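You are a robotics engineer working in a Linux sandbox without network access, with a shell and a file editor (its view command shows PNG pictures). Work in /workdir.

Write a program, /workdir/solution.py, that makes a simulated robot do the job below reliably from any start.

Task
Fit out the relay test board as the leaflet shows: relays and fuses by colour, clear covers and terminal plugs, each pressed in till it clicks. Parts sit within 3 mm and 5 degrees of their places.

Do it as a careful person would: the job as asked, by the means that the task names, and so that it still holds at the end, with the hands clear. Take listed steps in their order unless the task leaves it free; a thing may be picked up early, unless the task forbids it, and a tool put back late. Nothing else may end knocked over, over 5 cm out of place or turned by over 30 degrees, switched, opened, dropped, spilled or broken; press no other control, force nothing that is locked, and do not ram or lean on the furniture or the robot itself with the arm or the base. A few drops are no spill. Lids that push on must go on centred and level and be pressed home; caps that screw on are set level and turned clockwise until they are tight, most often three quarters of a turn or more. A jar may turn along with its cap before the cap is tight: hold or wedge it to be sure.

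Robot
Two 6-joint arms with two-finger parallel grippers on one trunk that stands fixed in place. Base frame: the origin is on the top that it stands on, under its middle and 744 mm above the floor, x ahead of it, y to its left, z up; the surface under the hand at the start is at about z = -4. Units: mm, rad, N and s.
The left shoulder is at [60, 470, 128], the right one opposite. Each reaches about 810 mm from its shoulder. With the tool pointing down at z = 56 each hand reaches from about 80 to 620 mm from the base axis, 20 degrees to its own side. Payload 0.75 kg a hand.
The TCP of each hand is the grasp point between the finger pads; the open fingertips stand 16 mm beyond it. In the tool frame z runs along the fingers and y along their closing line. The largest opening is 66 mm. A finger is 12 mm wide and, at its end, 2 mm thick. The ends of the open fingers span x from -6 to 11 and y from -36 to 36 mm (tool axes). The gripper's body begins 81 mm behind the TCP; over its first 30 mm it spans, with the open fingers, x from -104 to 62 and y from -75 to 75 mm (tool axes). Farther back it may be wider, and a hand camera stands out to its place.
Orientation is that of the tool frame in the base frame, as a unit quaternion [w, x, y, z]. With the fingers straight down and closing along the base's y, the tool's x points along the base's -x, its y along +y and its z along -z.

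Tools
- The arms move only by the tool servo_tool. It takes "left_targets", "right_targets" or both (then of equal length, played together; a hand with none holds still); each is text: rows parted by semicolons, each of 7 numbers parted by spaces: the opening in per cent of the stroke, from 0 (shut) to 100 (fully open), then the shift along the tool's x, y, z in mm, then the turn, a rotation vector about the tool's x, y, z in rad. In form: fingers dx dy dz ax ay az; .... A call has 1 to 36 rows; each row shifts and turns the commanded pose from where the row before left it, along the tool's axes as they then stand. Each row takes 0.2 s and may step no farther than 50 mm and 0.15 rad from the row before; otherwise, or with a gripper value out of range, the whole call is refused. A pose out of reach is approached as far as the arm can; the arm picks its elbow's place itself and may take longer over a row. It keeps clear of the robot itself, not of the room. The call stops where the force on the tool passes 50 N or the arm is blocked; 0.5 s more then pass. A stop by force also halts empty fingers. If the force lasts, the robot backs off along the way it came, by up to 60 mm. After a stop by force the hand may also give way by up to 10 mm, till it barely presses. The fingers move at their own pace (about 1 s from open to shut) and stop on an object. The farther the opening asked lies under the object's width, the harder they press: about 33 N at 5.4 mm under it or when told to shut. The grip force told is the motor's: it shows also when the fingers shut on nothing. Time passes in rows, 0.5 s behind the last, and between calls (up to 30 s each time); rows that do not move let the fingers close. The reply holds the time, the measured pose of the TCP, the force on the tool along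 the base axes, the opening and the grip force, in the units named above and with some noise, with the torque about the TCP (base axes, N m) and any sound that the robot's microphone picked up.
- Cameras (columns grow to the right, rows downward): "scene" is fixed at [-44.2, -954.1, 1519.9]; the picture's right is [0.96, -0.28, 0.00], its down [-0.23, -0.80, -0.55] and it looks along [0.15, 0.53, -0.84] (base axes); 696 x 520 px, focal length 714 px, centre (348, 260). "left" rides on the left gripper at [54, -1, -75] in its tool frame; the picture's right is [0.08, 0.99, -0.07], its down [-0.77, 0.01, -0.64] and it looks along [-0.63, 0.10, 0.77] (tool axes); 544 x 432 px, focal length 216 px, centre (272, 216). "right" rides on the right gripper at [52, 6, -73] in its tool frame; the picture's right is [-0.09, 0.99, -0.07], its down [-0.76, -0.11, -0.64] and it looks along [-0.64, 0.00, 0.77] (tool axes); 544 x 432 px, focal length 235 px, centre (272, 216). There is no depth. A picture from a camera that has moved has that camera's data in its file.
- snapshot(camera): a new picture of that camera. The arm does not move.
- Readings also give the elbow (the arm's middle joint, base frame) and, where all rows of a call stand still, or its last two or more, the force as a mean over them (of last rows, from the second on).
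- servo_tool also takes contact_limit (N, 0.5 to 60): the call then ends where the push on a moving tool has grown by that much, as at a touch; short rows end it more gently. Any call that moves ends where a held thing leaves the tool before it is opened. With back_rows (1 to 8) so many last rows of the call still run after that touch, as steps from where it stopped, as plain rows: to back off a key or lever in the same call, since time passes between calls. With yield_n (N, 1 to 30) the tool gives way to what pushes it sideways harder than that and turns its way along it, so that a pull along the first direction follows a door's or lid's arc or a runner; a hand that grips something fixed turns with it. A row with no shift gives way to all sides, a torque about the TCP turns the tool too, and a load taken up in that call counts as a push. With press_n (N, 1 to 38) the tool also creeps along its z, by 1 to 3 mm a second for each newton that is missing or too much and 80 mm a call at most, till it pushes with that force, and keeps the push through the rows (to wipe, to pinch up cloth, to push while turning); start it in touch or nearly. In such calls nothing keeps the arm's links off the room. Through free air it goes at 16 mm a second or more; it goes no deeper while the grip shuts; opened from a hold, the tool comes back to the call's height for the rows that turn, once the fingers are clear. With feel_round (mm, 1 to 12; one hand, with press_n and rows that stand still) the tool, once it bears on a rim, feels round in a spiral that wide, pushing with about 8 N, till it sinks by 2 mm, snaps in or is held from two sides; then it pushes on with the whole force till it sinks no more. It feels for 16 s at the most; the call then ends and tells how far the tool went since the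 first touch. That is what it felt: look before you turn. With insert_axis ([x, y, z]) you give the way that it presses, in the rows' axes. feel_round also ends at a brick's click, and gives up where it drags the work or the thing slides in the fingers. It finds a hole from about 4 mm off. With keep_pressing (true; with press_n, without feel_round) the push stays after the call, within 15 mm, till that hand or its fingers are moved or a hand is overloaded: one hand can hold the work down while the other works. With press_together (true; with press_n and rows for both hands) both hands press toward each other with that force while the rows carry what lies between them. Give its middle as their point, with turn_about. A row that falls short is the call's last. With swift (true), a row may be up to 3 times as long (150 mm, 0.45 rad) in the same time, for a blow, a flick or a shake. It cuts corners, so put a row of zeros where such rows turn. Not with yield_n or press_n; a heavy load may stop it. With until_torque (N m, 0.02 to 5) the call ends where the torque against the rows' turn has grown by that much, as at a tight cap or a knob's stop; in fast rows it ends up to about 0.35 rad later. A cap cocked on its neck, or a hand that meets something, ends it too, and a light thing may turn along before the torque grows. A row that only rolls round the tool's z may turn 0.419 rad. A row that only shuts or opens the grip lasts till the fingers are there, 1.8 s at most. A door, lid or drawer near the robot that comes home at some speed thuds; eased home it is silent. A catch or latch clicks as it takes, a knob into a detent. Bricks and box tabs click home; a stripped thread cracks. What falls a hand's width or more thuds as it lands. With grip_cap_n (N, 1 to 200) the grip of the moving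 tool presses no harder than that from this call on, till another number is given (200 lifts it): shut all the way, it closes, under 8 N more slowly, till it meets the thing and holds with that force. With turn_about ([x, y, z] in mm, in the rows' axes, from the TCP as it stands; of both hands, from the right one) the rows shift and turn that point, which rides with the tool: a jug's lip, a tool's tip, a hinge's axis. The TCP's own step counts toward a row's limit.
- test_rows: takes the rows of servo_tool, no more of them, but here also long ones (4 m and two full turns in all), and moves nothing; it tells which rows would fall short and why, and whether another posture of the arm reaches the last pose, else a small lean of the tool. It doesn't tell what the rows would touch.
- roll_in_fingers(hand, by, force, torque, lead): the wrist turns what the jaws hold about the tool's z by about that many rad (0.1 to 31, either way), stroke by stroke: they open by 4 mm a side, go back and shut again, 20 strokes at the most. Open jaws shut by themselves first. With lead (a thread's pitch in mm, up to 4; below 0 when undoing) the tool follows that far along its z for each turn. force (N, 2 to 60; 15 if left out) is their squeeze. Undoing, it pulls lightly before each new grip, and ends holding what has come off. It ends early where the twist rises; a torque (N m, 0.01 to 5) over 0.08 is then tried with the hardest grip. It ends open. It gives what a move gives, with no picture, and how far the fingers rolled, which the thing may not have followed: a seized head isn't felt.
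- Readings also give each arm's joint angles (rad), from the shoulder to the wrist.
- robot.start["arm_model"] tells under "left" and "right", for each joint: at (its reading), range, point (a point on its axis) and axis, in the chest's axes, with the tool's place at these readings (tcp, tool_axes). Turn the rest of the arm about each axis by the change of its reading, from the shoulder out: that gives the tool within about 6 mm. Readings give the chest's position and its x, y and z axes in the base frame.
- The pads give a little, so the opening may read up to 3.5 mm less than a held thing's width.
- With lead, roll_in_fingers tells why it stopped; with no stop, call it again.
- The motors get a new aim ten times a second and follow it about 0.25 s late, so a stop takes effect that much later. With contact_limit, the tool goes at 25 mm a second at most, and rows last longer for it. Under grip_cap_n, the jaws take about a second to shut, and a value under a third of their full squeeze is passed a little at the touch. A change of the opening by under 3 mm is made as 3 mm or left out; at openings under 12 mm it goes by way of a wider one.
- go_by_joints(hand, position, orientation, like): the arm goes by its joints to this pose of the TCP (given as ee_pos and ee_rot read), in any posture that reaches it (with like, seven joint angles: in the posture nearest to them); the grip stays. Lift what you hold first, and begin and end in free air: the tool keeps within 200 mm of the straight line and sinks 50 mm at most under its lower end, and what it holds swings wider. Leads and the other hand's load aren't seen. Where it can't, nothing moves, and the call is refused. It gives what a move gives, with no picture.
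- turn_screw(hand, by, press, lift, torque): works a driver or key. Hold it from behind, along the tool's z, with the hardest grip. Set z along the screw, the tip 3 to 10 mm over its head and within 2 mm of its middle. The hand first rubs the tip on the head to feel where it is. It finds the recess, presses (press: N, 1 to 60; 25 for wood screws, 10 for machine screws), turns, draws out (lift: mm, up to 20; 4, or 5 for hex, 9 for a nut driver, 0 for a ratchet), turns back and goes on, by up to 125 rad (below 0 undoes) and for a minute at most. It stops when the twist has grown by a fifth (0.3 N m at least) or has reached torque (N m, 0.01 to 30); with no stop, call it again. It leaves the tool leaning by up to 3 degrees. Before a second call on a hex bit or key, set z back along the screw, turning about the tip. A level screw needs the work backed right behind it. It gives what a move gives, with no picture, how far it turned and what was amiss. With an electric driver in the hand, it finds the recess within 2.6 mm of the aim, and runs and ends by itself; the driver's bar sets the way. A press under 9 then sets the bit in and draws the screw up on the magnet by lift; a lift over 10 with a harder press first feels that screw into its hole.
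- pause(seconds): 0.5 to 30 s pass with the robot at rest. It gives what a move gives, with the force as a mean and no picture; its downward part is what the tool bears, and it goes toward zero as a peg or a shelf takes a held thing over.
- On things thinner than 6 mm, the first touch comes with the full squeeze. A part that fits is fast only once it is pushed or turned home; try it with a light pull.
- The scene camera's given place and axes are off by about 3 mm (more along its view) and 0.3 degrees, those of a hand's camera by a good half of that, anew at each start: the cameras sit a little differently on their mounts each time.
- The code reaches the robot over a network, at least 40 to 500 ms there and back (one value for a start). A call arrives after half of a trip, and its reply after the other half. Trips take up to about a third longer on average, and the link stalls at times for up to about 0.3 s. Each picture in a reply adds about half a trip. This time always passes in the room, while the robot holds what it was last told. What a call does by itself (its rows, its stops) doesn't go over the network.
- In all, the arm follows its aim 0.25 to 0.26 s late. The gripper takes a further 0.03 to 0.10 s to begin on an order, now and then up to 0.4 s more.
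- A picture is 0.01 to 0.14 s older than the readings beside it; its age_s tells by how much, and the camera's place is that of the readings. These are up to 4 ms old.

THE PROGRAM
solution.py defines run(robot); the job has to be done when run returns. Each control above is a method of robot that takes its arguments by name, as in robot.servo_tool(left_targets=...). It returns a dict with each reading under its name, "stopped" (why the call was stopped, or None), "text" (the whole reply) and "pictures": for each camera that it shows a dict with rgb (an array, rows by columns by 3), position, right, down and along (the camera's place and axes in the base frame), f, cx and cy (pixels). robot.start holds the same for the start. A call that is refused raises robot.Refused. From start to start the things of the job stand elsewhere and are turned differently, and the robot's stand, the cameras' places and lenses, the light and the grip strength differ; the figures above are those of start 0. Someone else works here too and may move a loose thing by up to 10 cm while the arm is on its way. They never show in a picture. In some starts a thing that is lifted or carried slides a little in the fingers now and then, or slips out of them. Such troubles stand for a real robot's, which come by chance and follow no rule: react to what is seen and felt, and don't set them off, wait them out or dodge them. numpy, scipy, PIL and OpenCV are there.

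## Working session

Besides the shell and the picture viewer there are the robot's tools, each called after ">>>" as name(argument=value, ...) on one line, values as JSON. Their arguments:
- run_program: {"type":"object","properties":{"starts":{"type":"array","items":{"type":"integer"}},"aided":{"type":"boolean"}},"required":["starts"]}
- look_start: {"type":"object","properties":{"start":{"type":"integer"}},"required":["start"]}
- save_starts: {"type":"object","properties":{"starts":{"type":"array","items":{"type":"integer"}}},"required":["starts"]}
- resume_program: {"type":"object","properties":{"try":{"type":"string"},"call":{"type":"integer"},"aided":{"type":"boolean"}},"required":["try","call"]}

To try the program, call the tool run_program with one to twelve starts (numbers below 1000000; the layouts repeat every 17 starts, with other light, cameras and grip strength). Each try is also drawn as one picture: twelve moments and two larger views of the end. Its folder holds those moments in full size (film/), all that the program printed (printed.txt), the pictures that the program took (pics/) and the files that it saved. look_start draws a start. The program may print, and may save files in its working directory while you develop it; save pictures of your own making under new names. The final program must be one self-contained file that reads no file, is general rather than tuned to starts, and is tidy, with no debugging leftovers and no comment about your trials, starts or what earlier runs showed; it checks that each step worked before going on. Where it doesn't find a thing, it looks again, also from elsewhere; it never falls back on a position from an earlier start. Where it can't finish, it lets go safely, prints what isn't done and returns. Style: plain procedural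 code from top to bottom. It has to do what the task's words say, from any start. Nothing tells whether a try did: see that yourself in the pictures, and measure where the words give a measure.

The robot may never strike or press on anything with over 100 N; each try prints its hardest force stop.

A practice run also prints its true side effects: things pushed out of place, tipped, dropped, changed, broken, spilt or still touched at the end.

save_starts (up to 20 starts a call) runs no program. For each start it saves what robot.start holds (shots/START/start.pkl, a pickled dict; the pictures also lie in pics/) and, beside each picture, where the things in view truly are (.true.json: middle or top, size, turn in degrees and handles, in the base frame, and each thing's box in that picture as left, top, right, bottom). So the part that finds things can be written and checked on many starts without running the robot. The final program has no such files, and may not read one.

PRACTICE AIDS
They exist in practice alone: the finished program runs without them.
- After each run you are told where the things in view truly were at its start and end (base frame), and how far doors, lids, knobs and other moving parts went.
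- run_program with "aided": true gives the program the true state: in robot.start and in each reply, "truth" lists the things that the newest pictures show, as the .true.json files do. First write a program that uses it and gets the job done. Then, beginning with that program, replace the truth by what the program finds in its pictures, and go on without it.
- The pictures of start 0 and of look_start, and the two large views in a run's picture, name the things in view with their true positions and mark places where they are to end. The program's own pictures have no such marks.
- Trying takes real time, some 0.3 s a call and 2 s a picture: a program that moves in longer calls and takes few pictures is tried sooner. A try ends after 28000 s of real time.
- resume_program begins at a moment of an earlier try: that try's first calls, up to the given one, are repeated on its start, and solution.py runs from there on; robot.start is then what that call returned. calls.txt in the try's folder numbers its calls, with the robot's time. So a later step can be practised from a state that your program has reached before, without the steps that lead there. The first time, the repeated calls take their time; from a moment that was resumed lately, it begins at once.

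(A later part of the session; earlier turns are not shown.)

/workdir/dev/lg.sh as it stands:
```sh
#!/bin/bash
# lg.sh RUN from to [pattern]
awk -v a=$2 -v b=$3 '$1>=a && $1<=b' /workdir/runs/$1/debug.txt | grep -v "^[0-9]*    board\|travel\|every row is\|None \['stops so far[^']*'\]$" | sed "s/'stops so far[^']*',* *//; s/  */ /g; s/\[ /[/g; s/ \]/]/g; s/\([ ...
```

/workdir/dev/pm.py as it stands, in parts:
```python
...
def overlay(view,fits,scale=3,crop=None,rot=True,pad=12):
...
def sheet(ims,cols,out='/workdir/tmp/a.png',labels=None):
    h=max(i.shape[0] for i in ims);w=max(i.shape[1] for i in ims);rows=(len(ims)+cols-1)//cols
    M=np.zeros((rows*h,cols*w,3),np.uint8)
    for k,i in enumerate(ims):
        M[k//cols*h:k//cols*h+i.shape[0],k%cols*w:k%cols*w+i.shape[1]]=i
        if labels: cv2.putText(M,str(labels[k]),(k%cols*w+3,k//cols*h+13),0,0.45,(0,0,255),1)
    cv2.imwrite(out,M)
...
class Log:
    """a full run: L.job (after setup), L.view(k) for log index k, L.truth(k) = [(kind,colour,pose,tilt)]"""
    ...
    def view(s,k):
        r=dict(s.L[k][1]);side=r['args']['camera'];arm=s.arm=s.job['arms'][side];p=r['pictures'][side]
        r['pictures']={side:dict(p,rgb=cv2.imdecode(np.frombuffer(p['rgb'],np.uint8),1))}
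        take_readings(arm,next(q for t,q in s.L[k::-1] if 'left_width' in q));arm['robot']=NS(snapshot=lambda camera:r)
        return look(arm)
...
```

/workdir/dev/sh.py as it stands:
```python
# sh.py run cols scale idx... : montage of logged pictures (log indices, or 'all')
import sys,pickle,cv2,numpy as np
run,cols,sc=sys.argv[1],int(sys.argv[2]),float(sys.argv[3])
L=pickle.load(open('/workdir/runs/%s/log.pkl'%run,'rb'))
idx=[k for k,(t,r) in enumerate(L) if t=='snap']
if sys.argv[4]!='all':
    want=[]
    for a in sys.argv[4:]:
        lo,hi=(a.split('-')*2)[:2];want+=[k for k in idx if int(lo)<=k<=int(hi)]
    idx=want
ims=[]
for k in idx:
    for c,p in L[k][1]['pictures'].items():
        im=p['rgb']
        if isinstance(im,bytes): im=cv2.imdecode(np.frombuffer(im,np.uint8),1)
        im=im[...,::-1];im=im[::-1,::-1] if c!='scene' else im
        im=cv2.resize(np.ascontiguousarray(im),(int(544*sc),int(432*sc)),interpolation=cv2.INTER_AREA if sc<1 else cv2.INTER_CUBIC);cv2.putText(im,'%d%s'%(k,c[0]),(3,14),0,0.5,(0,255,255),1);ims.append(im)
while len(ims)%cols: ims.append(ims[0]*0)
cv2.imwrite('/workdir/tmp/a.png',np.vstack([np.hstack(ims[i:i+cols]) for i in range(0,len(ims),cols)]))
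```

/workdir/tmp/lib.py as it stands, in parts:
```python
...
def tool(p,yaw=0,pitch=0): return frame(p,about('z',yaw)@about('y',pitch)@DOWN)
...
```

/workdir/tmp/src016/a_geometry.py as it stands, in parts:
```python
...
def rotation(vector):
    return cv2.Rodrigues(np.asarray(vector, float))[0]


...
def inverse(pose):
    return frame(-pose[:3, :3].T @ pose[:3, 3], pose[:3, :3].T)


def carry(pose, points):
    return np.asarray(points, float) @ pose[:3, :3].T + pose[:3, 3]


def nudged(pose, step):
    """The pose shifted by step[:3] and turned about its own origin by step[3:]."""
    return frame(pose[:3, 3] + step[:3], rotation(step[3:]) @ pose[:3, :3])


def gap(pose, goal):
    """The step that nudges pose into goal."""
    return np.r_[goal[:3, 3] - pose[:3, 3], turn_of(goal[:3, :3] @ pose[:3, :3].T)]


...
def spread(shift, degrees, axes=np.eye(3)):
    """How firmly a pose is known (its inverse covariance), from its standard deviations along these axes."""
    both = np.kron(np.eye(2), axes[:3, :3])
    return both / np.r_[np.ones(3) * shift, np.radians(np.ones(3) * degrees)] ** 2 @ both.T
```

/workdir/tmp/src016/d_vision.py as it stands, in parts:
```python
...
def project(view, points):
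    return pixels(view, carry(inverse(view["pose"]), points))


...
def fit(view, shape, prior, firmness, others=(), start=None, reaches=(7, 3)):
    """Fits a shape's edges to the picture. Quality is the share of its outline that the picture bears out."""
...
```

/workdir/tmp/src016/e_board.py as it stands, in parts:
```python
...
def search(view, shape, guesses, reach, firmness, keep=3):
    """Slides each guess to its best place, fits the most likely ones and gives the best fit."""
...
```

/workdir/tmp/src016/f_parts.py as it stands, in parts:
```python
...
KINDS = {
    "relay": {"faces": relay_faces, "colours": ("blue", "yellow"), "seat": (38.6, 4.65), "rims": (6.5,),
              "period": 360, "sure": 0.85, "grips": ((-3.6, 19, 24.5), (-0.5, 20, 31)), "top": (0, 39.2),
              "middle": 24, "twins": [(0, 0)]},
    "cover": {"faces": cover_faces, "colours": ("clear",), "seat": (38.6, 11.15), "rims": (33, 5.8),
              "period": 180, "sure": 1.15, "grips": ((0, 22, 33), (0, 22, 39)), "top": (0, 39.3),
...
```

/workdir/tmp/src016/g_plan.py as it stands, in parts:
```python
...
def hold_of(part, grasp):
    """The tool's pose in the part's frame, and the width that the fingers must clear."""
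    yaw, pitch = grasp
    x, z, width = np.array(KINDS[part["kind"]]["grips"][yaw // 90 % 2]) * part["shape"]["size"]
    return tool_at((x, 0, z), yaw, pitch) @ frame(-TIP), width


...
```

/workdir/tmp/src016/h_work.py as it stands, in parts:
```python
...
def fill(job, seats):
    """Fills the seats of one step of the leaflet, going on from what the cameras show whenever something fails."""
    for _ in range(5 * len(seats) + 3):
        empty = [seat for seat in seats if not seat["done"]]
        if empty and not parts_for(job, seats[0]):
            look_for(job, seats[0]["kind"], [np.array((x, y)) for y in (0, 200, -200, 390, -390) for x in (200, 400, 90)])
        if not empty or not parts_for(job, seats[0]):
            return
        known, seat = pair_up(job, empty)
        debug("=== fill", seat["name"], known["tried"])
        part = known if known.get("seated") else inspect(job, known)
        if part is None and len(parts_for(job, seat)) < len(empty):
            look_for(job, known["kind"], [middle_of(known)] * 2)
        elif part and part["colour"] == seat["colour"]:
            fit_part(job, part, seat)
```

View /workdir/tmp/a.png

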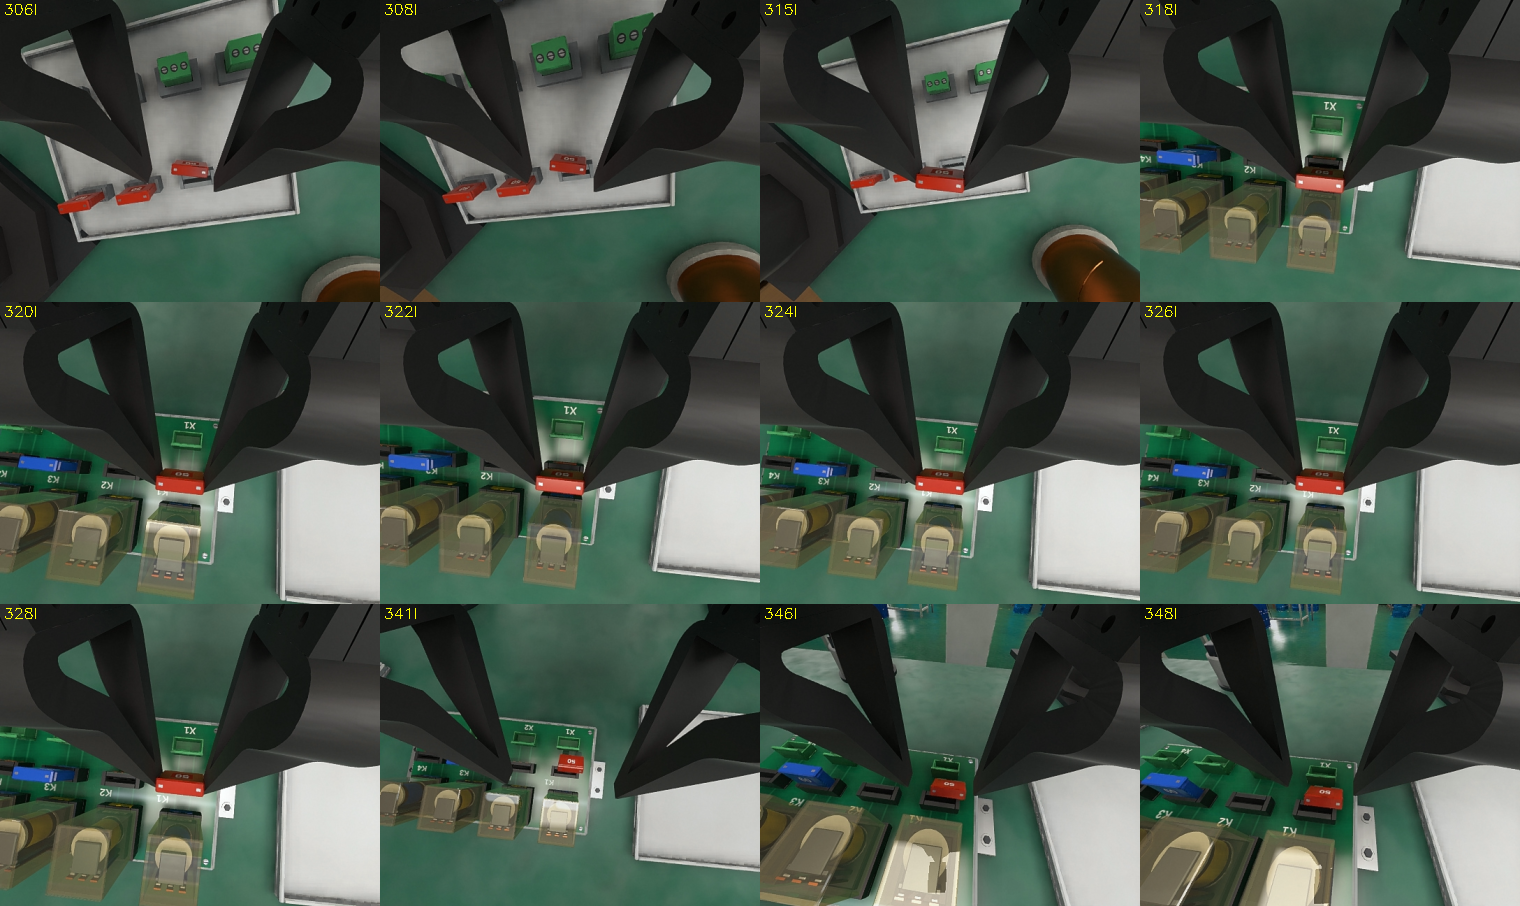

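```bash
cd /workdir && for n in 0 5 7 8 16; do echo "== $n"; dev/lg.sh 016_start$n 0 999 "=== fill|LOST|plan|look_for|inspect (True|False None)" | sed 's/=== fill//; s/plan//' | cut -c1-110 | awk '{printf "%s | ", $0} END {print ""}' | sed "s/'//g; s/([0-9.]*, [0-9.]*) ([0-9.]*, [0-9.]*)//g"; done
```

```text
== 0
52  blue relay 4 [] | 57  16.22 (left, (90, 45))  seat | 79  blue relay 1 [] | 84  0.0 (left, (0, 0))  seat | 106  yellow relay 3 [] | 111  8.35 (left, (270, -22))  seat | 141  yellow relay 2 [] | 146  3.78 (left, (180, -12))  seat | 169  clear cover 4 [] | 174  11.42 (left, (90, 32))  seat | 218  clear cover 3 [] | 223  9.52 (left, (90, -22))  seat | 250  clear cover 2 [] | 255  1.98 (left, (0, -12))  seat | 278  clear cover 1 [] | 283  1.0 (left, (0, 0))  seat | 305  blue fuse 3 [] | 311  0.01 (right, (0, 0))  seat | 330  red fuse 1 [] | 335  0.01 (right, (0, 0))  seat | 357  red fuse 2 [] | 362  0.01 (right, (0, 0))  seat | 381  red fuse 4 [] | 384 inspect False None T:fus 268 -394 4 y148 t88 | 384  red fuse 4 [] | 389  0.02 (right, (0, 0))  seat | 392 LOST [246.6 -386.3 58.3] | 396 look_for [246.6 -386.3 20.8] [(array([263., -391., -1]), 0.4, 0.9, 81.9)] | 402 inspect True (red, 0.4, 1.1, -113.6, 89.7) T:fus 268 -394 4 y148 t88 | 402  red fuse 4 [] | 408 inspect True (red, 0.4, 1.2, 37.2, 90.0) T:fus 268 -394 4 y148 t88 | 416  30.13 (right, (0, -90))  [360.1 -160 0.9] | 431  red fuse 4 [] | 437 inspect True (red, 0.4, 1.1, -117.1, 89.5) T:fus 347 -157 0 y-180 t88 | 439  10.02 (right, (0, -45))  seat | 487  red fuse 4 [] | 493 inspect True (red, 0.3, 0.6, -92.3, 24.7) T:fus 324 -155 0 y1 t88 | 495  1.52 (right, (0, 12))  seat | 498 LOST [314.1 -173.1 54.2] | 502 look_for [314.1 -173.1 20.8] [(array([319., -158., -4]), 0.5, 1.2, 89.7)] | 508 inspect True (red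, 0.5, 1.1, 1.2, 80.5) T:fus 324 -155 0 y1 t88 | 508  red fuse 4 [] | 514 inspect True (red, 0.4, 1.1, -166.3, 89.2) T:fus 324 -155 0 y1 t88 | 516  9.97 (right, (0, -45))  seat | 548  green plug 1 [] | 553  0.01 (right, (0, 0))  seat | 574  green plug 2 [] | 579  0.01 (right, (0, 0))  seat | 600  green plug 3 [] | 605  0.02 (right, (0, 0))  seat | 628  green plug 4 [] | 633  0.02 (right, (0, 0))  seat | 
== 5
52  blue relay 1 [] | 58  2.69 (right, (0, -22))  seat | 79  blue relay 4 [] | 84  0.01 (right, (0, 0))  seat | 115  yellow relay 2 [] | 120  0.0 (right, (0, 0))  seat | 149  yellow relay 3 [] | 156  0.79 (right, (0, 12))  seat | 187  clear cover 1 [] | 192  2.82 (right, (0, 22))  seat | 237  clear cover 4 [clear cover 1] | 239  2.81 (right, (0, 22))  seat | 264  clear cover 1 [] | 269  2.79 (right, (0, 22))  seat | 293  clear cover 2 [] | 298  6.0 (right, (90, 0))  seat | 328  clear cover 3 [] | 333  0.19 (right, (0, 0))  seat | 355  blue fuse 3 [] | 361  0.0 (left, (0, 0))  seat | 380  red fuse 4 [] | 385  1.56 (left, (0, 12))  seat | 409  red fuse 2 [] | 414  0.0 (left, (0, 0))  seat | 435  red fuse 1 [] | 440  0.0 (left, (0, 0))  seat | 459  green plug 4 [] | 464  0.56 (left, (0, -12))  seat | 487  green plug 3 [] | 492  0.04 (left, (0, 0))  seat | 519  green plug 2 [] | 524  0.08 (left, (0, 0))  seat | 545  green plug 1 [] | 550  0.03 (left, (0, 0))  seat | 
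== 7
52  blue relay 1 [] | 58  0.0 (right, (0, 0))  seat | 81  blue relay 4 [] | 86  0.67 (right, (0, -12))  seat | 116  yellow relay 2 [] | 121  0.0 (right, (0, 0))  seat | 142  yellow relay 3 [] | 147  2.3 (right, (0, -22))  seat | 177  clear cover 1 [] | 196  6.0 (right, (270, 0))  seat | 217  clear cover 2 [] | 222  6.0 (right, (90, 0))  seat | 243  clear cover 3 [] | 248  0.06 (right, (0, 0))  seat | 269  clear cover 4 [] | 274  1.05 (right, (0, 0))  seat | 295  blue fuse 3 [] | 301  0.0 (left, (0, 0))  seat | 323  red fuse 4 [] | 328  12.22 (left, (0, 45))  seat | 376  red fuse 4 [] | 382 inspect True (red, 0.3, 0.9, 162.8, 93.2) T:fus 271 211 2 y-176 t88 | 384  13.08 (left, (0, -45))  seat | 429  red fuse 1 [red fuse 4] | 432  0.0 (right, (0, 0))  seat | 435 LOST [250 -116.7 72.5] | 439 look_for [250 -116.7 16.8] [(array([232., -115., 22]), 0.3, 0.9, 88.9)] | 445 inspect True (red, 0.3, 0.8, 2.4, 72.2) T:fus 231 -121 24 y-180 t43 | 445  red fuse 4 [] | 451 inspect True (red, 0.3, 0.8, 179.5, 31.2) T:fus 231 -121 24 y-180 t43 | 453  1.29 (right, (0, -12))  seat | 476  red fuse 2 [] | 482  0.0 (left, (0, 0))  seat | 501  red fuse 1 [] | 506  0.0 (left, (0, 0))  seat | 529  green plug 4 [] | 534  6.69 (left, (90, 12))  seat | 559  green plug 3 [] | 565  0.05 (left, (0, 0))  seat | 586  green plug 2 [] | 591  0.03 (left, (0, 0))  seat | 612  green plug 1 [] | 617  0.02 (left, (0, 0))  seat | 
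== 8
52  blue relay 4 [] | 55 inspect False None T:rel 231 224 16 y-56 t0 | 55  blue relay 4 [] | 60  9.44 (left, (270, -22))  seat | 81  blue relay 1 [] | 84 inspect False None T:rel 231 224 16 y-56 t0 | 84  blue relay 1 [] | 89  0.0 (left, (0, 0))  seat | 111  yellow relay 3 [] | 116  0.71 (left, (0, -12))  seat | 137  yellow relay 2 [] | 142  0.74 (left, (0, 12))  seat | 165  clear cover 4 [] | 170  6.07 (left, (0, 32))  seat | 199  clear cover 3 [] | 204  1.18 (left, (0, 12))  seat | 207 LOST [336.5 235.5 57.5] | 211 look_for [336.5 235.5 16] [] | 214 look_for [336.5 235.5 16] [(array([250., 203., 12]), 0.6, 1.5, 88.7)] | 220 inspect True (clear, 0.7, 1.6, 111.2, 1.2) T:cov 245 200 16 y-70 t0 | 220  clear cover 3 [] | 226 inspect True (clear, 0.8, 1.7, -69.4, 1.0) T:cov 245 200 16 y-70 t0 | 228  1.05 (left, (0, 12))  seat | 255  clear cover 2 [] | 260  0.37 (left, (0, 0))  seat | 285  clear cover 1 [] | 291  1.33 (left, (0, -12))  seat | 329  blue fuse 3 [] | 335  0.8 (right, (0, -12))  seat | 357  red fuse 1 [] | 362  0.67 (right, (0, 12))  seat | 403  red fuse 2 [] | 409  0.0 (right, (0, 0))  seat | 428  red fuse 4 [] | 433  0.0 (right, (0, 0))  seat | 452  green plug 1 [] | 457  0.04 (right, (0, 0))  seat | 489  green plug 2 [] | 494  0.03 (right, (0, 0))  seat | 517  green plug 3 [] | 522  0.02 (right, (0, 0))  seat | 555  green plug 4 [] | 560  0.02 (right, (0, 0))  seat | 
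== 16
52  blue relay 4 [] | 58  1.24 (left, (0, -12))  seat | 61 LOST [166.5 163.1 64.8] | 65 look_for [166.5 163.1 22.6] [(array([152., 343., 22]), 0.4, 1.0, 0.5), (array([225., 196., 21]), 0.4, 1.0,  | 71 inspect True (blue, 0.4, 1.0, -113.7, 0.5) T:rel 224 196 20 y-114 t0 | 71  blue relay 4 [] | 77 inspect True (blue, 0.4, 1.0, -113.6, 0.4) T:rel 224 196 20 y-114 t0 | 79  7.73 (left, (90, 12))  seat | 113  blue relay 1 [blue relay 4] | 116  1.0 (right, (0, -12))  seat | 140  blue relay 4 [] | 145  blue relay 4 [] | 148  blue relay 4 [] | 156  4.41 (left, (180, 22))  seat | 184  yellow relay 3 [] | 189  2.0 (left, (180, 0))  seat | 210  yellow relay 2 [] | 215  2.47 (left, (180, 0))  seat | 236  clear cover 4 [] | 241  4.55 (left, (0, -22))  seat | 264  clear cover 3 [] | 269  4.54 (left, (0, -22))  seat | 291  clear cover 2 [] | 296  2.7 (left, (0, 0))  seat | 317  clear cover 1 [] | 322  1.04 (left, (0, 0))  seat | 343  blue fuse 3 [] | 349  0.01 (right, (0, 0))  seat | 377  red fuse 1 [] | 382  0.24 (right, (0, 0))  seat | 406  red fuse 2 [] | 411  0.0 (right, (0, 0))  seat | 431  red fuse 4 [] | 436  0.0 (right, (0, 0))  seat | 456  green plug 1 [] | 461  0.06 (right, (0, 0))  seat | 482  green plug 2 [] | 487  0.0 (right, (0, 0))  seat | 508  green plug 3 [] | 513  0.05 (right, (0, 0))  seat | 534  green plug 4 [] | 539  0.05 (right, (0, 0))  seat | 
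```

```bash
cd /workdir && dev/lg.sh 016_start16 77 156 | cut -c1-140; echo; dev/lg.sh 016_start7 326 429 | cut -c1-140
```

```text
77 inspect True ('blue', 0.4, 1.0, -113.6, 0.4) T:rel 224 196 20 y-114 t0
79 plan 7.73 ('left', (90, 12)) (4.3, 39.1) (3.3, 43.1) seat
82 near 0.42 0.95 [1.8 0.3 -0.8 -0.1 -0.4 0.9] [-1.2 -0.3 0.2] T:rel 224 196 20 y-114 t0
83 down [-0.9 0.6 -0.3] [1 -1.2 3.5]
84 grip 27.2 30.11
86 held 0.36 [-1.4 -0.1 -1.3 0.4 0.2 -0.5] T:rel 224 198 81 y-114 t0
89 gauge [0.2 0.7 10.2 1.4 1.3 0.4] q 0.37 held [-0.5 0.1 -0.7 0.1 -0.9 -0.6] F 2.1 T:rel 292 -62 51 y13 t1
91 gauge [-1.9 -1.1 5.2 -0.1 0.6 -0.4] q 0.37 held [-0.6 0.4 -0.7 -0.5 -1 -0.5] F -1.4 T:rel 290 -64 46 y12 t1
94 gauge [-0.8 -1.5 5.8 -0.8 -0.3 0.4] q 0.37 held [-0.5 0.2 -0.7 0 -1 -0.6] F -2.5 T:rel 291 -64 46 y13 t2
95 press 9 [-2.4 6 24.7] [0.3 0.7 5.1] False 27.2
96 press 16 [-2.8 10.3 29.7] [0.5 0.7 4.9] False 27.2
105 press 9 [-2.1 3.1 14] [2.1 -1.8 2.8] False 0.0
106 press 16 [4 -6.1 21.6] [1.6 -2.5 1.8] False 0.0
107 press 23 [0.2 1.8 27.1] [2.2 -2.4 2.4] False 0.0
108 press 30 [3.1 -4.2 34.1] [2.3 -2.2 1.8] False 0.0
109 press 37 [0.9 1.1 39.1] [2.4 -2.6 1.9] False 0.0
113 check 0.24 [0.4 1.3 0.6 2.2 0 2.3] T:rel 290 -59 42 y15 t13
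113 === fill blue relay 1 ['blue relay 4']
116 plan 1.0 ('right', (0, -12)) (0.4, 36.7) (0.5, 36.7) seat
119 near 0.48 1.04 [-0.1 -0.3 1 -12.6 -1.6 2] [0.6 -7.4 0.5] T:rel 290 -59 42 y15 t13
121 near 0.46 1.16 [0.2 -0.1 -0.5 -0.4 -0.3 -0.2] [-0.9 -0.4 -1.4] T:rel 290 -59 42 y15 t13
122 down [-0.2 -0.6 -0.4] [0.8 1.9 4.1]
123 grip 20.2 23.8
125 held 0.44 [-0.7 0.4 -2.3 -1 -0.2 0.7] T:rel 289 -60 104 y16 t12
128 gauge [0.3 -2.3 12.5 0 -0.3 0.1] q 0.41 held [-0.1 0.2 -0.5 -0.8 -0.3 0.3] F 2.5 T:rel 255 91 52 y13 t1
130 gauge [0 0.3 6.1 0.3 -0.2 0.1] q 0.41 held [-0.1 0.3 -0.6 -0.9 -0.3 0.2] F 1.4 T:rel 255 93 46 y13 t1
131 press 9 [-0.9 -3.7 19.7] [-0.8 1.1 4.9] False 20.2
132 press 16 [-1.3 -3 23.4] [-0.2 0 2.1] False 20.2
133 press 23 [0.2 1.4 19] [-0.2 0.3 1.8] False 20.2
134 ! None ['heard: snap']
134 press 30 [2.2 11.5 41.3] [-0.6 0.2 -1.5] True 20.2
140 check 0.47 [0 0.4 -0.8 -0.1 0.5 -0.2] T:rel 255 94 39 y13 t0
140 === fill blue relay 4 []
145 inspect False ('yellow', 0.5, 1.0, 118.0, 0.6) T:rel 170 220 20 y117 t0
145 === fill blue relay 4 []
148 inspect False ('yellow', 0.4, 1.2, 122.4, 0.5) T:rel 154 286 20 y122 t0
148 === fill blue relay 4 []
151 inspect False ('blue', 0.4, 0.9, 176.1, 0.7) T:rel 152 342 20 y176 t0
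152 ! None ["left hand would fall short: row 5 (row 5: the arm would meet the robot's body; short by 30.0 mm and 0.0 rad; no clear posture r
153 ! None ["left hand would fall short: row 5 (row 5: the arm would meet the robot's body; short by 14.0 mm and 0.0 rad; another posture of
154 ! None ["left hand would fall short: row 5 (row 5: the arm would meet the robot's body; short by 13.0 mm and 0.0 rad; no clear posture r
156 plan 4.41 ('left', (180, 22)) (2.1, 36.7) (2.2, 36.7) seat

326 inspect False ('red', 0.5, 1.1, 2.5, 0.5) T:fus 248 212 15 y-178 t0
328 plan 12.22 ('left', (0, 45)) (5.1, 41.3) (7.0, 41.3) seat
331 near 0.76 1.36 [2.8 -1.1 2.2 -1.1 0.3 0.4] [-4.8 0.9 -1.7] T:fus 248 212 15 y-178 t0
333 near 0.73 1.33 [0.1 0.2 0.1 0.6 0.2 -0.5] [-2.5 0 -0.7] T:fus 248 212 15 y-178 t0
334 down [0.4 -0.1 0.1] [-3.1 3.6 3.2]
335 grip 27.5 28.33
337 held 0.54 [1.8 0 -0.8 0 0.3 -0.1] T:fus 248 212 75 y-178 t1
341 gauge [-7.1 1.1 17.9 0 9.9 -0.2] q 0.49 held [4 0 2.2 0 9.8 -0.1] F 4.1 T:fus 250 -120 49 y0 t0
343 gauge [-1.7 -0.8 9.8 0.1 1.1 0.2] q 0.44 held [4.1 0 2.7 0 10.1 -0.2] F 3.9 T:fus 246 -118 41 y0 t9
346 gauge [-1.1 0.4 9.6 0.1 0.2 0] q 0.45 held [4.1 0 2.8 0 10.2 -0.1] F 1.1 T:fus 246 -120 41 y0 t10
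349 gauge [1.5 0 11.2 0.4 -0.3 0] q 0.48 held [4.1 0 2.9 0 10.3 -0.2] F -3.9 T:fus 244 -119 43 y0 t11
351 gauge [5 -0.4 16.8 0 -7.8 0] q 0.64 held [1.1 0 -0.3 0 2.7 -0.1] F -2.2 T:fus 244 -119 48 y0 t11
353 gauge [-7.8 -0.7 7.4 -0.5 10.9 -0.5] q 0.57 held [5.6 0 3.7 0 13.4 -0.2] F 3.9 T:fus 249 -119 38 y0 t3
355 gauge [6.8 0.2 17.2 0.3 -13.3 0.2] q 0.56 held [0.2 0 -1 0 0.4 -0.3] F -1.3 T:fus 244 -119 48 y0 t14
357 gauge [-7.6 -0.7 14.7 -0.1 10.3 0] q 0.5 held [4.8 0 2.3 0 10.9 -0.1] F 2.3 T:fus 250 -119 45 y0 t1
359 gauge [4.8 0.1 12.5 0 -8.5 0.2] q 0.65 held [1.1 0 -0.5 0 2.5 -0.2] F 2.0 T:fus 245 -119 43 y0 t12
361 gauge [-4.8 0.8 18.5 0.1 9 -0.3] q 0.59 held [5.2 -0.1 2.4 -0.1 11.6 0.1] F -2.7 T:fus 247 -120 49 y0 t3
363 gauge [6.3 -0.2 13.3 0.2 -9.2 0.6] q 0.67 held [1.1 0 -0.5 0 2.4 -0.2] F 2.5 T:fus 243 -119 44 y1 t12
365 gauge [-3.6 2 18.2 0.1 9.1 -0.4] q 0.61 held [5 -0.1 2.2 0 11.1 0] F -1.5 T:fus 246 -121 49 y0 t3
367 gauge [3.1 0.5 16.3 0.2 -8.7 0.6] q 0.66 held [1 0 -0.4 0 2.5 -0.2] F -1.0 T:fus 246 -120 47 y1 t12
376 === fill red fuse 4 []
382 inspect True ('red', 0.3, 0.9, 162.8, 93.2) T:fus 271 211 2 y-176 t88
384 plan 13.08 ('left', (0, -45)) (5.8, 41.3) (7.2, 41.3) seat
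387 near 0.49 1.21 [2.4 1 -6.7 -0.3 -3.7 -0.4] [-2.7 -0.5 4.9] T:fus 271 211 2 y-176 t88
388 down [0.2 0.7 1] [5.3 -1.6 7.7]
389 grip 27.9 28.33
391 held 0.39 [-1.2 0.2 2.4 -0.4 -0.7 0.2] T:fus 268 211 63 y-177 t88
394 gauge [2.9 2.2 9.8 0.4 2.2 -0.3] q 0.35 held [0.1 0.1 5.2 -0.2 2.2 0] F 2.0 T:fus 247 -117 43 y-180 t2
396 gauge [-0.1 -0.4 15.2 -0.5 0 0.1] q 0.37 held [-0.4 -0.2 6.1 0.1 2.2 -0.1] F 0.0 T:fus 242 -119 48 y-180 t4
398 gauge [0.3 1.6 8.7 0.1 0.3 -0.1] q 0.38 held [-0.5 0.7 6.3 0.2 2.6 0.1] F 5.4 T:fus 242 -118 42 y-180 t4
401 gauge [-0.4 -2.9 8.9 0 -1 0.2] q 0.35 held [-0.3 0.5 5.9 -0.3 2.3 0] F 2.2 T:fus 241 -123 42 y-180 t5
403 gauge [2.3 0.9 15.9 -0.4 0.2 0] q 0.38 held [-0.6 -0.5 6.4 -0.2 2.9 0] F -2.3 T:fus 244 -118 49 y-180 t4
405 gauge [2.6 0.2 8.7 -0.2 -0.4 0.1] q 0.39 held [-0.6 -0.5 6.4 -0.2 2.6 0] F 0.7 T:fus 244 -118 42 y-180 t4
408 gauge [0.7 -2.5 8.8 -0.3 -0.4 0] q 0.38 held [-0.6 -0.5 6.5 -0.2 2.7 0.1] F 4.5 T:fus 242 -121 42 y-180 t5
411 gauge [-2.3 0.3 6.5 -0.2 0.1 -0.1] q 0.39 held [-0.6 -0.5 6.3 -0.4 2.4 0.1] F -2.9 T:fus 239 -118 39 y-180 t4
412 press 9 [-2.6 17.8 12.2] [-1.4 0.6 -2.1] False 27.9
413 press 16 [-1.4 0.8 9.8] [-0.9 1 -2.8] False 27.9
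414 press 23 [-3 1.4 16.3] [-0.9 0.8 -2.9] False 27.9
415 press 30 [-2.4 9.9 22.4] [-2 0.6 -2.5] False 27.9
416 press 37 [-0.6 2.3 23.7] [-5 1.2 -10.2] False 27.9
424 press 9 [-0.1 1.2 2.2] [0.4 0.1 0.1] False 0.0
425 press 16 [-0.3 9.1 1] [-2.3 3.6 -13.8] False 0.0
429 check 0.02 [-0.3 0.1 0.2 0.4 0.1 0.1] T:fus 231 -121 24 y-180 t43
429 === fill red fuse 1 ['red fuse 4']
```

```bash
cd /workdir && python - <<'E'
exec(open('/workdir/dev/pm.py').read())
L=Log('016_start7')
print(L.L[341][1]['truth'][:2]); print(L.L[341][1]['text'][:600]); print(L.L[340][1]['text'][:1500])
E
python dev/sh.py 016_start7 4 0.7 331-343 351 387-396 411
```

```text
[{'name': 'blue relay', 'centre': [291.0, 41.0, 37.0], 'size': [28.0, 33.0, 39.0], 'yaw': -89.0, 'tilt': 0, 'foot_top_z': [17.0, 56.0]}, {'name': 'yellow relay', 'centre': [291.0, -13.0, 37.0], 'size': [28.0, 33.0, 39.0], 'yaw': -90.0, 'tilt': 0, 'foot_top_z': [17.0, 56.0]}]
taken
time_s: 668.3
left_ee_pos: [232.3, -122.0, 57.9]
left_ee_rot: [0.003, 0.931, -0.014, 0.366]
left_wrist_force: [-0.6, -0.6, 4.1]
left_torque: [0.18, -0.04, 0.14]
left_width: 27.5
left_grip_force: 20.6
left_joint angles: [1.51, 1.056, 0.0, 0.581, -0.75, 1.464, -1.595]
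left_elbow: [78.1, 180.0, 223.9]
right_ee_pos: [195.2, -382.4, 273.7]
right_ee_rot: [-0.012, -0.008, 1.0, 0.005]
right_wrist_force: [4.3, 3.4, 4.3]
right_torque: [0.16, -0.27, 0.03]
right_width: 66.0
right_grip_force: 0.1
right_joint angles: [0.55, -0.628, 0.0, 1.972, 0.021, 1.813, 0.538]
right_elbow: [-49.0, -537.0, 406.1]
left joints allow a turn about the tool's z of: [1.396, -4.538]
chest position: [-0.0, 0.0, 128.0]
chest axes: [[1.0, 0.0, 0.0], [0.0, 1.0, 0.0], [0.0, 0.0, 1.0]]
```

View /workdir/tmp/a.png

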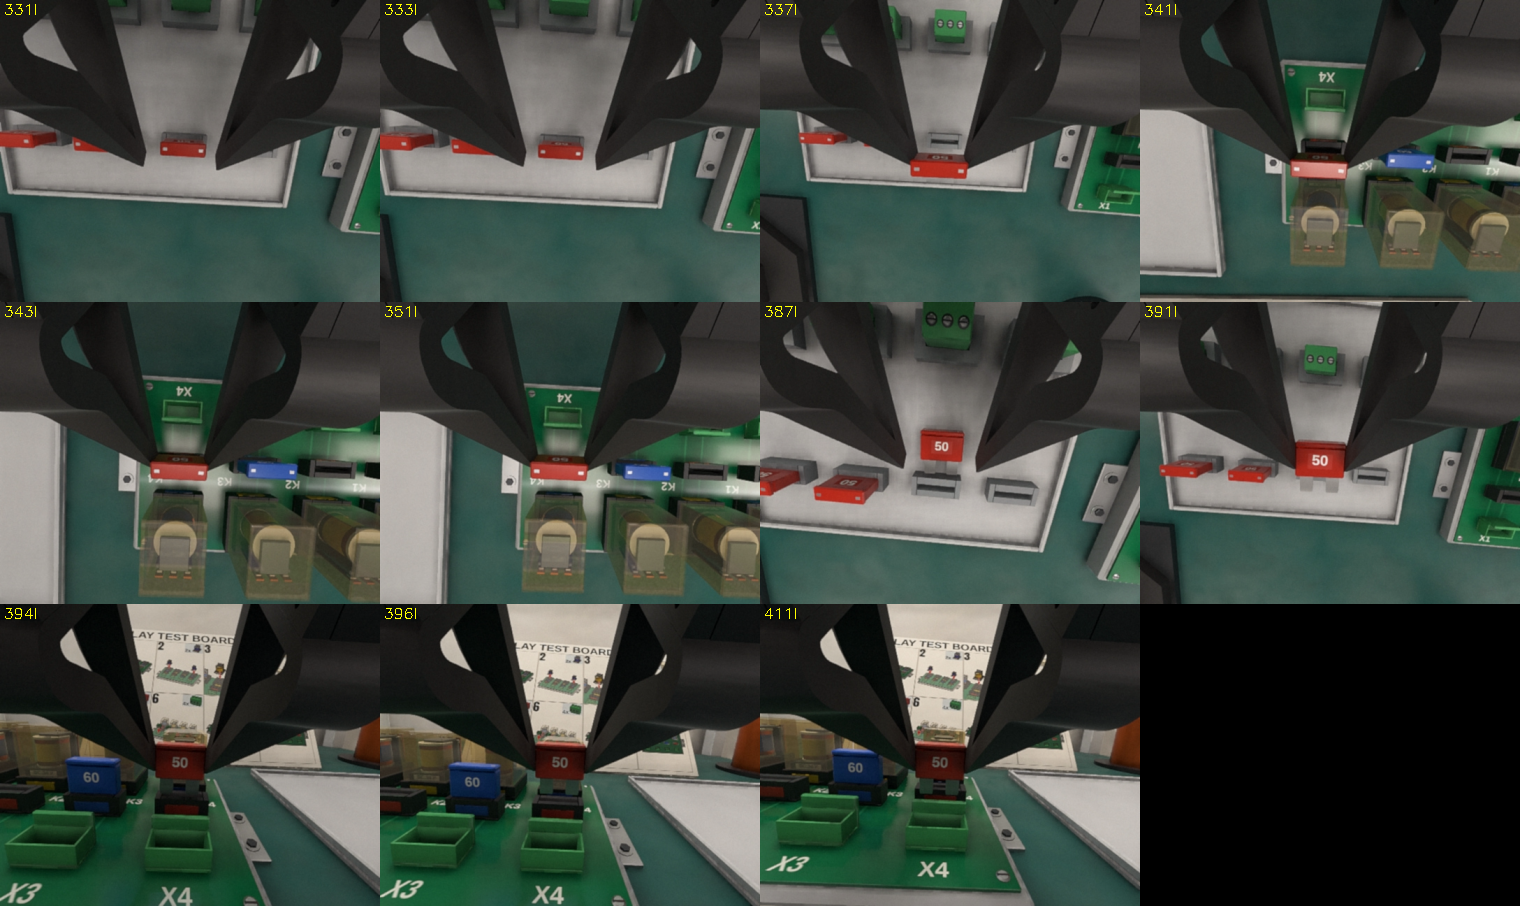

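```bash
cd /workdir && cat > dev/held.py <<'E'
# episodes(run): one per grip: inspect/near/held/gauge picture indices + truth; used to test see_held offline
def episodes(L):
    ev=[(int(l.split()[0]),l.split()[1],l) for l in L.lines];out=[];cur={}
    for k,w,l in ev:
        if w=='===': cur={'seat':' '.join(l.split()[3:6]),'insp':None,'near':[],'gauge':[],'held':None}
        if w=='inspect': cur['insp']=k;cur['astray']=l.split()[2]=='True'
        if w=='plan': cur['grasp']=eval(re.search(r"\('(left|right)', (\(.*?\))",l)[2])
        if w=='near': cur['near'].append(k)
        if w=='grip': cur['grip']=k
        if w=='held': cur['held']=k;out.append(cur)
        if w=='gauge': cur['gauge'].append(k)
    return out
def true_seats(L):
    """true centre of each seat's part and the true heading, from the last truths"""
    T=[]
    for k in L.snaps[-3:][::-1]+L.snaps[-12:-3][::-1]:
        for t in L.L[k][1]['truth']:
            if t['name'].split()[-1] in KINDS and t['tilt']<4 and not any(u['name']==t['name'] and np.linalg.norm(np.subtract(u['centre'],t['centre']))<30 for u in T): T.append(t)
    j=L.job;A=[];B=[]
    for s in j['seats']:
        p=carry(j['board']@s['place'],(0,0,HALF[s['kind']]*j['size']))
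        c=[t for t in T if t['name'].split()[-1]==s['kind'] and np.linalg.norm(t['centre']-p)<18]
        if c: A.append(p);B.append(c[0]['centre'])
    A,B=np.array(A),np.array(B);m=A.mean(0)
    f=lambda x,P:(P-m)@rotation((0,0,x[3])).T*(1+x[4])+m+x[:3]
    x=least_squares(lambda x:(f(x,A)-B).ravel(),np.zeros(5),loss='soft_l1').x
    return (lambda P:(np.array(P)-m-x[:3])@rotation((0,0,x[3]))/(1+x[4])+m),x,np.abs(f(x,A)-B).max()
HALF={'relay':19.9,'cover':19.65,'fuse':16.2,'plug':12.6}
E
python - <<'E'
exec(open('/workdir/dev/pm.py').read());exec(open('/workdir/dev/held.py').read())
for n in (0,3,5,7,8,12,13,16):
    L=Log('016_start%d'%n);back,x,res=true_seats(L);j=L.job;print('==',n,'shift',x[:3],'scale err %.3f'%x[4],'res %.1f'%res)
    G={int(l.split()[0]):np.array(re.search(r'\[(.*?)\]',l)[1].split(),float) for l in L.lines if l.split()[1]=='gauge'}
    o=[]
    for e in episodes(L):
        if not e['gauge']: continue
        s=next(s for s in j['seats'] if s['name']==e['seat']);k=e['gauge'][0];S=j['board']@s['place'];h=np.array([0,0,HALF[s['kind']]*j['size']])
        t=min((t for t in L.L[k][1]['truth'] if t['name'].split()[-1]==s['kind']),key=lambda t:np.linalg.norm((back(t['centre'])-carry(S,h))[:2]))
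        tr=carry(inverse(S),back(t['centre']))-h;est=carry(nudged(np.eye(4),G[k]/(1,1,1,57,57,57)),h)-h
        if KINDS[s['kind']]['period']==180:
            L.view(k);tool=L.arm['pose'];hold=hold_of(s,e['grasp'])[0]
            if (tool@inverse(hold))[0,0]<0: est*=(-1,-1,1)
        o.append('%s%d/%d(%d) %.0f %.0f %.0f t%d'%(s['kind'][0],*e['grasp'],len(e['gauge']),*(est-tr),t['tilt']))
    print(' | '.join(o).replace('-0 ','0 '))
E
```

```text
== 0 shift [-0.07  2.68  0.01] scale err 0.006 res 0.8
r90/45(2) 0 -1 -1 t0 | r0/0(2) 0 0 0 t1 | r270/-22(2) 0 -1 0 t0 | r180/-12(2) 0 0 0 t1 | c90/32(8) 0 1 1 t4 | c90/-22(4) 1 0 0 t1 | c0/-12(3) 1 0 1 t1 | c0/0(3) 1 0 0 t0 | f0/0(2) 1 0 -1 t1 | f0/0(3) -1 0 -1 t2 | f0/0(2) 1 0 -1 t2 | f0/-45(13) 4 -1 -1 t2 | f0/-45(7) 4 -1 -1 t2 | p0/0(3) 0 0 -1 t3 | p0/0(3) 1 0 -1 t0 | p0/0(3) 1 -1 -1 t3 | p0/0(3) 1 0 -1 t3
== 3 shift [ 2.21  2.9  -0.36] scale err 0.005 res 1.2
r0/0(2) 0 0 0 t0 | r0/0(2) 0 0 0 t0 | r0/0(2) 0 -1 0 t1 | r180/0(2) -1 0 -1 t0 | c0/0(3) 1 0 0 t0 | c0/0(3) 0 0 -1 t1 | c0/0(3) 0 0 -1 t0 | c0/0(3) 1 0 0 t1 | f0/0(2) 1 0 -1 t1 | f0/45(6) 5 0 -1 t2 | f0/0(6) -1 -1 -10 t51 | f0/0(2) -8 0 -9 t76 | f270/22(7) -1 1 1 t3 | f0/0(3) 1 0 -1 t1 | p0/-22(3) 0 -1 0 t3 | p90/-12(3) 0 1 0 t2 | p0/0(3) 0 -1 -1 t1 | p0/0(3) 1 -1 -1 t2
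== 5 shift [ 0.78 -1.94  3.22] scale err -0.000 res 0.7
r0/-22(2) 0 0 0 t0 | r0/0(2) -1 0 0 t1 | r0/0(2) 0 0 0 t0 | r0/12(2) 0 0 0 t1 | c0/22(6) 1 0 -1 t0 | c0/22(3) 1 0 -1 t1 | c0/22(3) 2 0 -1 t1 | c90/0(5) 1 0 0 t0 | c0/0(3) 0 0 1 t0 | f0/0(2) 1 0 -1 t1 | f0/12(4) 0 1 -1 t12 | f0/0(2) 1 0 -1 t1 | f0/0(2) 1 0 -1 t1 | p0/-12(4) 0 1 1 t2 | p0/0(5) 1 1 -2 t3 | p0/0(3) 0 0 -1 t3 | p0/0(3) 0 0 -1 t3
== 7 shift [ 0.34 -1.98  1.96] scale err 0.001 res 0.8
r0/0(3) 0 0 0 t1 | r0/-12(3) -1 0 1 t0 | r0/0(2) 0 0 -1 t0 | r0/-22(2) 0 0 0 t1 | c270/0(3) 0 0 -1 t0 | c90/0(3) 0 0 -1 t0 | c0/0(3) 1 0 0 t0 | c0/0(3) 0 0 -1 t0 | f0/0(3) 0 0 -1 t2 | f0/45(13) 2 0 0 t0 | f0/-45(8) 4 0 -2 t2 | f0/-12(3) 0 1 0 t2 | f0/0(2) 1 1 -1 t2 | f0/0(3) 1 0 -2 t1 | p90/12(4) 0 0 1 t2 | p0/0(3) 0 0 -1 t2 | p0/0(3) 1 0 -1 t1 | p0/0(3) 1 0 -1 t3
== 8 shift [-7.13 -0.55  0.07] scale err 0.001 res 0.8
r270/-22(2) 0 0 0 t1 | r0/0(2) -1 0 0 t0 | r0/-12(2) 0 1 0 t0 | r0/12(2) -1 0 0 t1 | c0/32(4) 0 0 -1 t2 | c0/12(4) 1 -1 0 t2 | c0/0(3) 0 0 0 t0 | c0/-12(4) 0 0 0 t0 | f0/-12(3) 1 0 -1 t2 | f0/12(11) -2 0 0 t9 | f0/0(2) 1 0 -1 t2 | f0/0(2) 1 0 -1 t2 | p0/0(3) 1 0 -1 t0 | p0/0(3) 1 0 -1 t3 | p0/0(3) 0 -1 -1 t3 | p0/0(3) 1 0 0 t3
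== 12 shift [ 0.04 -0.36 -0.56] scale err 0.007 res 0.8
r0/0(2) 0 0 0 t0 | r0/0(2) 0 0 1 t0 | r0/0(2) 0 0 0 t0 | r0/0(2) 0 0 0 t0 | c0/-12(3) 1 0 0 t0 | c0/0(3) 0 0 0 t0 | c0/0(3) -1 0 1 t0 | c0/12(3) 0 0 -1 t1 | f0/0(2) 1 0 -1 t1 | f0/32(12) 0 0 4 t2 | f0/-12(2) 1 0 -1 t2 | f0/0(3) 0 0 -2 t1 | p180/22(3) 0 0 -1 t2 | p0/0(3) 1 0 -1 t3 | p0/0(3) 1 0 0 t3 | p0/0(4) 1 0 -1 t1
== 13 shift [-7.49 -0.61 -1.42] scale err -0.001 res 0.6
r0/-12(2) 0 0 0 t1 | r0/12(2) 0 0 -2 t1 | r0/0(3) 0 0 -1 t0 | r0/0(2) 0 0 -1 t1 | c0/-32(4) 1 0 0 t1 | c0/0(3) 0 0 -1 t1 | c0/0(3) 0 0 0 t0 | c0/0(3) 0 0 -2 t0 | f0/-12(4) 1 0 -1 t1 | f0/-12(3) 1 0 -2 t1 | f0/-12(2) 1 0 -1 t2 | f0/-12(3) 1 0 -1 t1 | p0/0(3) 1 -1 -1 t3 | p0/0(3) 0 0 -1 t4 | p0/0(4) 0 0 -1 t4 | p0/0(3) 0 1 1 t0
== 16 shift [ 2.4   1.59 -1.23] scale err 0.005 res 0.9
r90/12(3) 0 1 -1 t1 | r0/-12(2) 1 0 0 t1 | r180/22(4) 0 0 -1 t0 | r180/0(2) 0 0 -1 t1 | r180/0(2) 0 0 0 t1 | c0/-22(3) 0 0 0 t2 | c0/-22(3) 1 0 0 t1 | c0/0(3) 1 0 0 t0 | c0/0(3) 0 0 -1 t1 | f0/0(2) 1 0 -1 t1 | f0/0(3) 0 1 -1 t2 | f0/0(2) 1 1 -1 t1 | f0/0(2) 1 0 -1 t1 | p0/0(3) 1 0 -2 t3 | p0/0(3) 0 1 1 t1 | p0/0(3) 0 0 1 t1 | p0/0(3) 0 0 -1 t3
```

```bash
cd /workdir && python - <<'E'
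exec(open('/workdir/dev/pm.py').read());exec(open('/workdir/dev/held.py').read())
debug=lambda *a:0
ims=[];lab=[]
for n,want in ((7,[(0,-45),(0,0),(0,45)]),(0,[(0,-45)]),(8,[(0,12)]),(3,[(270,22)])):
    L=Log('016_start%d'%n);j=L.job
    for g in want:
        e=next(e for e in episodes(L) if 'fuse' in e['seat'] and e['grasp']==g);s=next(s for s in j['seats'] if s['name']==e['seat'])
        v=L.view(e['held']);arm=L.arm;h=inverse(hold_of(s,g)[0]);part=dict(s,held=h,gripped=h,clarity=0.4)
        f=fit(v,s['shape'],arm['pose']@h,spread((3,.5,3),(1,1,1.5),arm['pose']),reaches=(7,3,2))
        print(n,g,f['quality'],gap(h,inverse(arm['pose'])@f['pose'])*(1,1,1,57,57,57))
        a=overlay(v,[f],4,(94,94));f2=dict(f);c=(project(v,carry(f['pose'],f['edges']['points']))+.5)*4-.5;c=(c.min(0)+c.max(0))/2
        b=cv2.getRectSubPix(overlay(v,[],4,rot=False),(376,376),(float(int(c[0])),float(int(c[1]))))[::-1,::-1]
        ims+=[b,a];lab+=[(n,g),'']
sheet(ims,4,labels=lab)
E
```

```text
7 (0, -45) 0.37778542324391695 [-1.12  0.2   2.43 -0.3  -0.3   0.22]
7 (0, 0) 0.565910944266358 [-0.76 -0.1  -0.41  0.3  -0.96  0.28]
7 (0, 45) 0.5503213290507597 [ 1.72 -0.   -0.81  0.05  0.26 -0.17]
0 (0, -45) 0.3090727649782626 [-0.82  0.1   0.68 -0.55  0.09  0.12]
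8 (0, 12) 0.28370525019837745 [-0.65  0.06  0.56  0.01  0.82  0.2 ]
3 (270, 22) 0.3681889607430946 [-0.7   0.15  1.38  0.58  0.14 -1.42]
```

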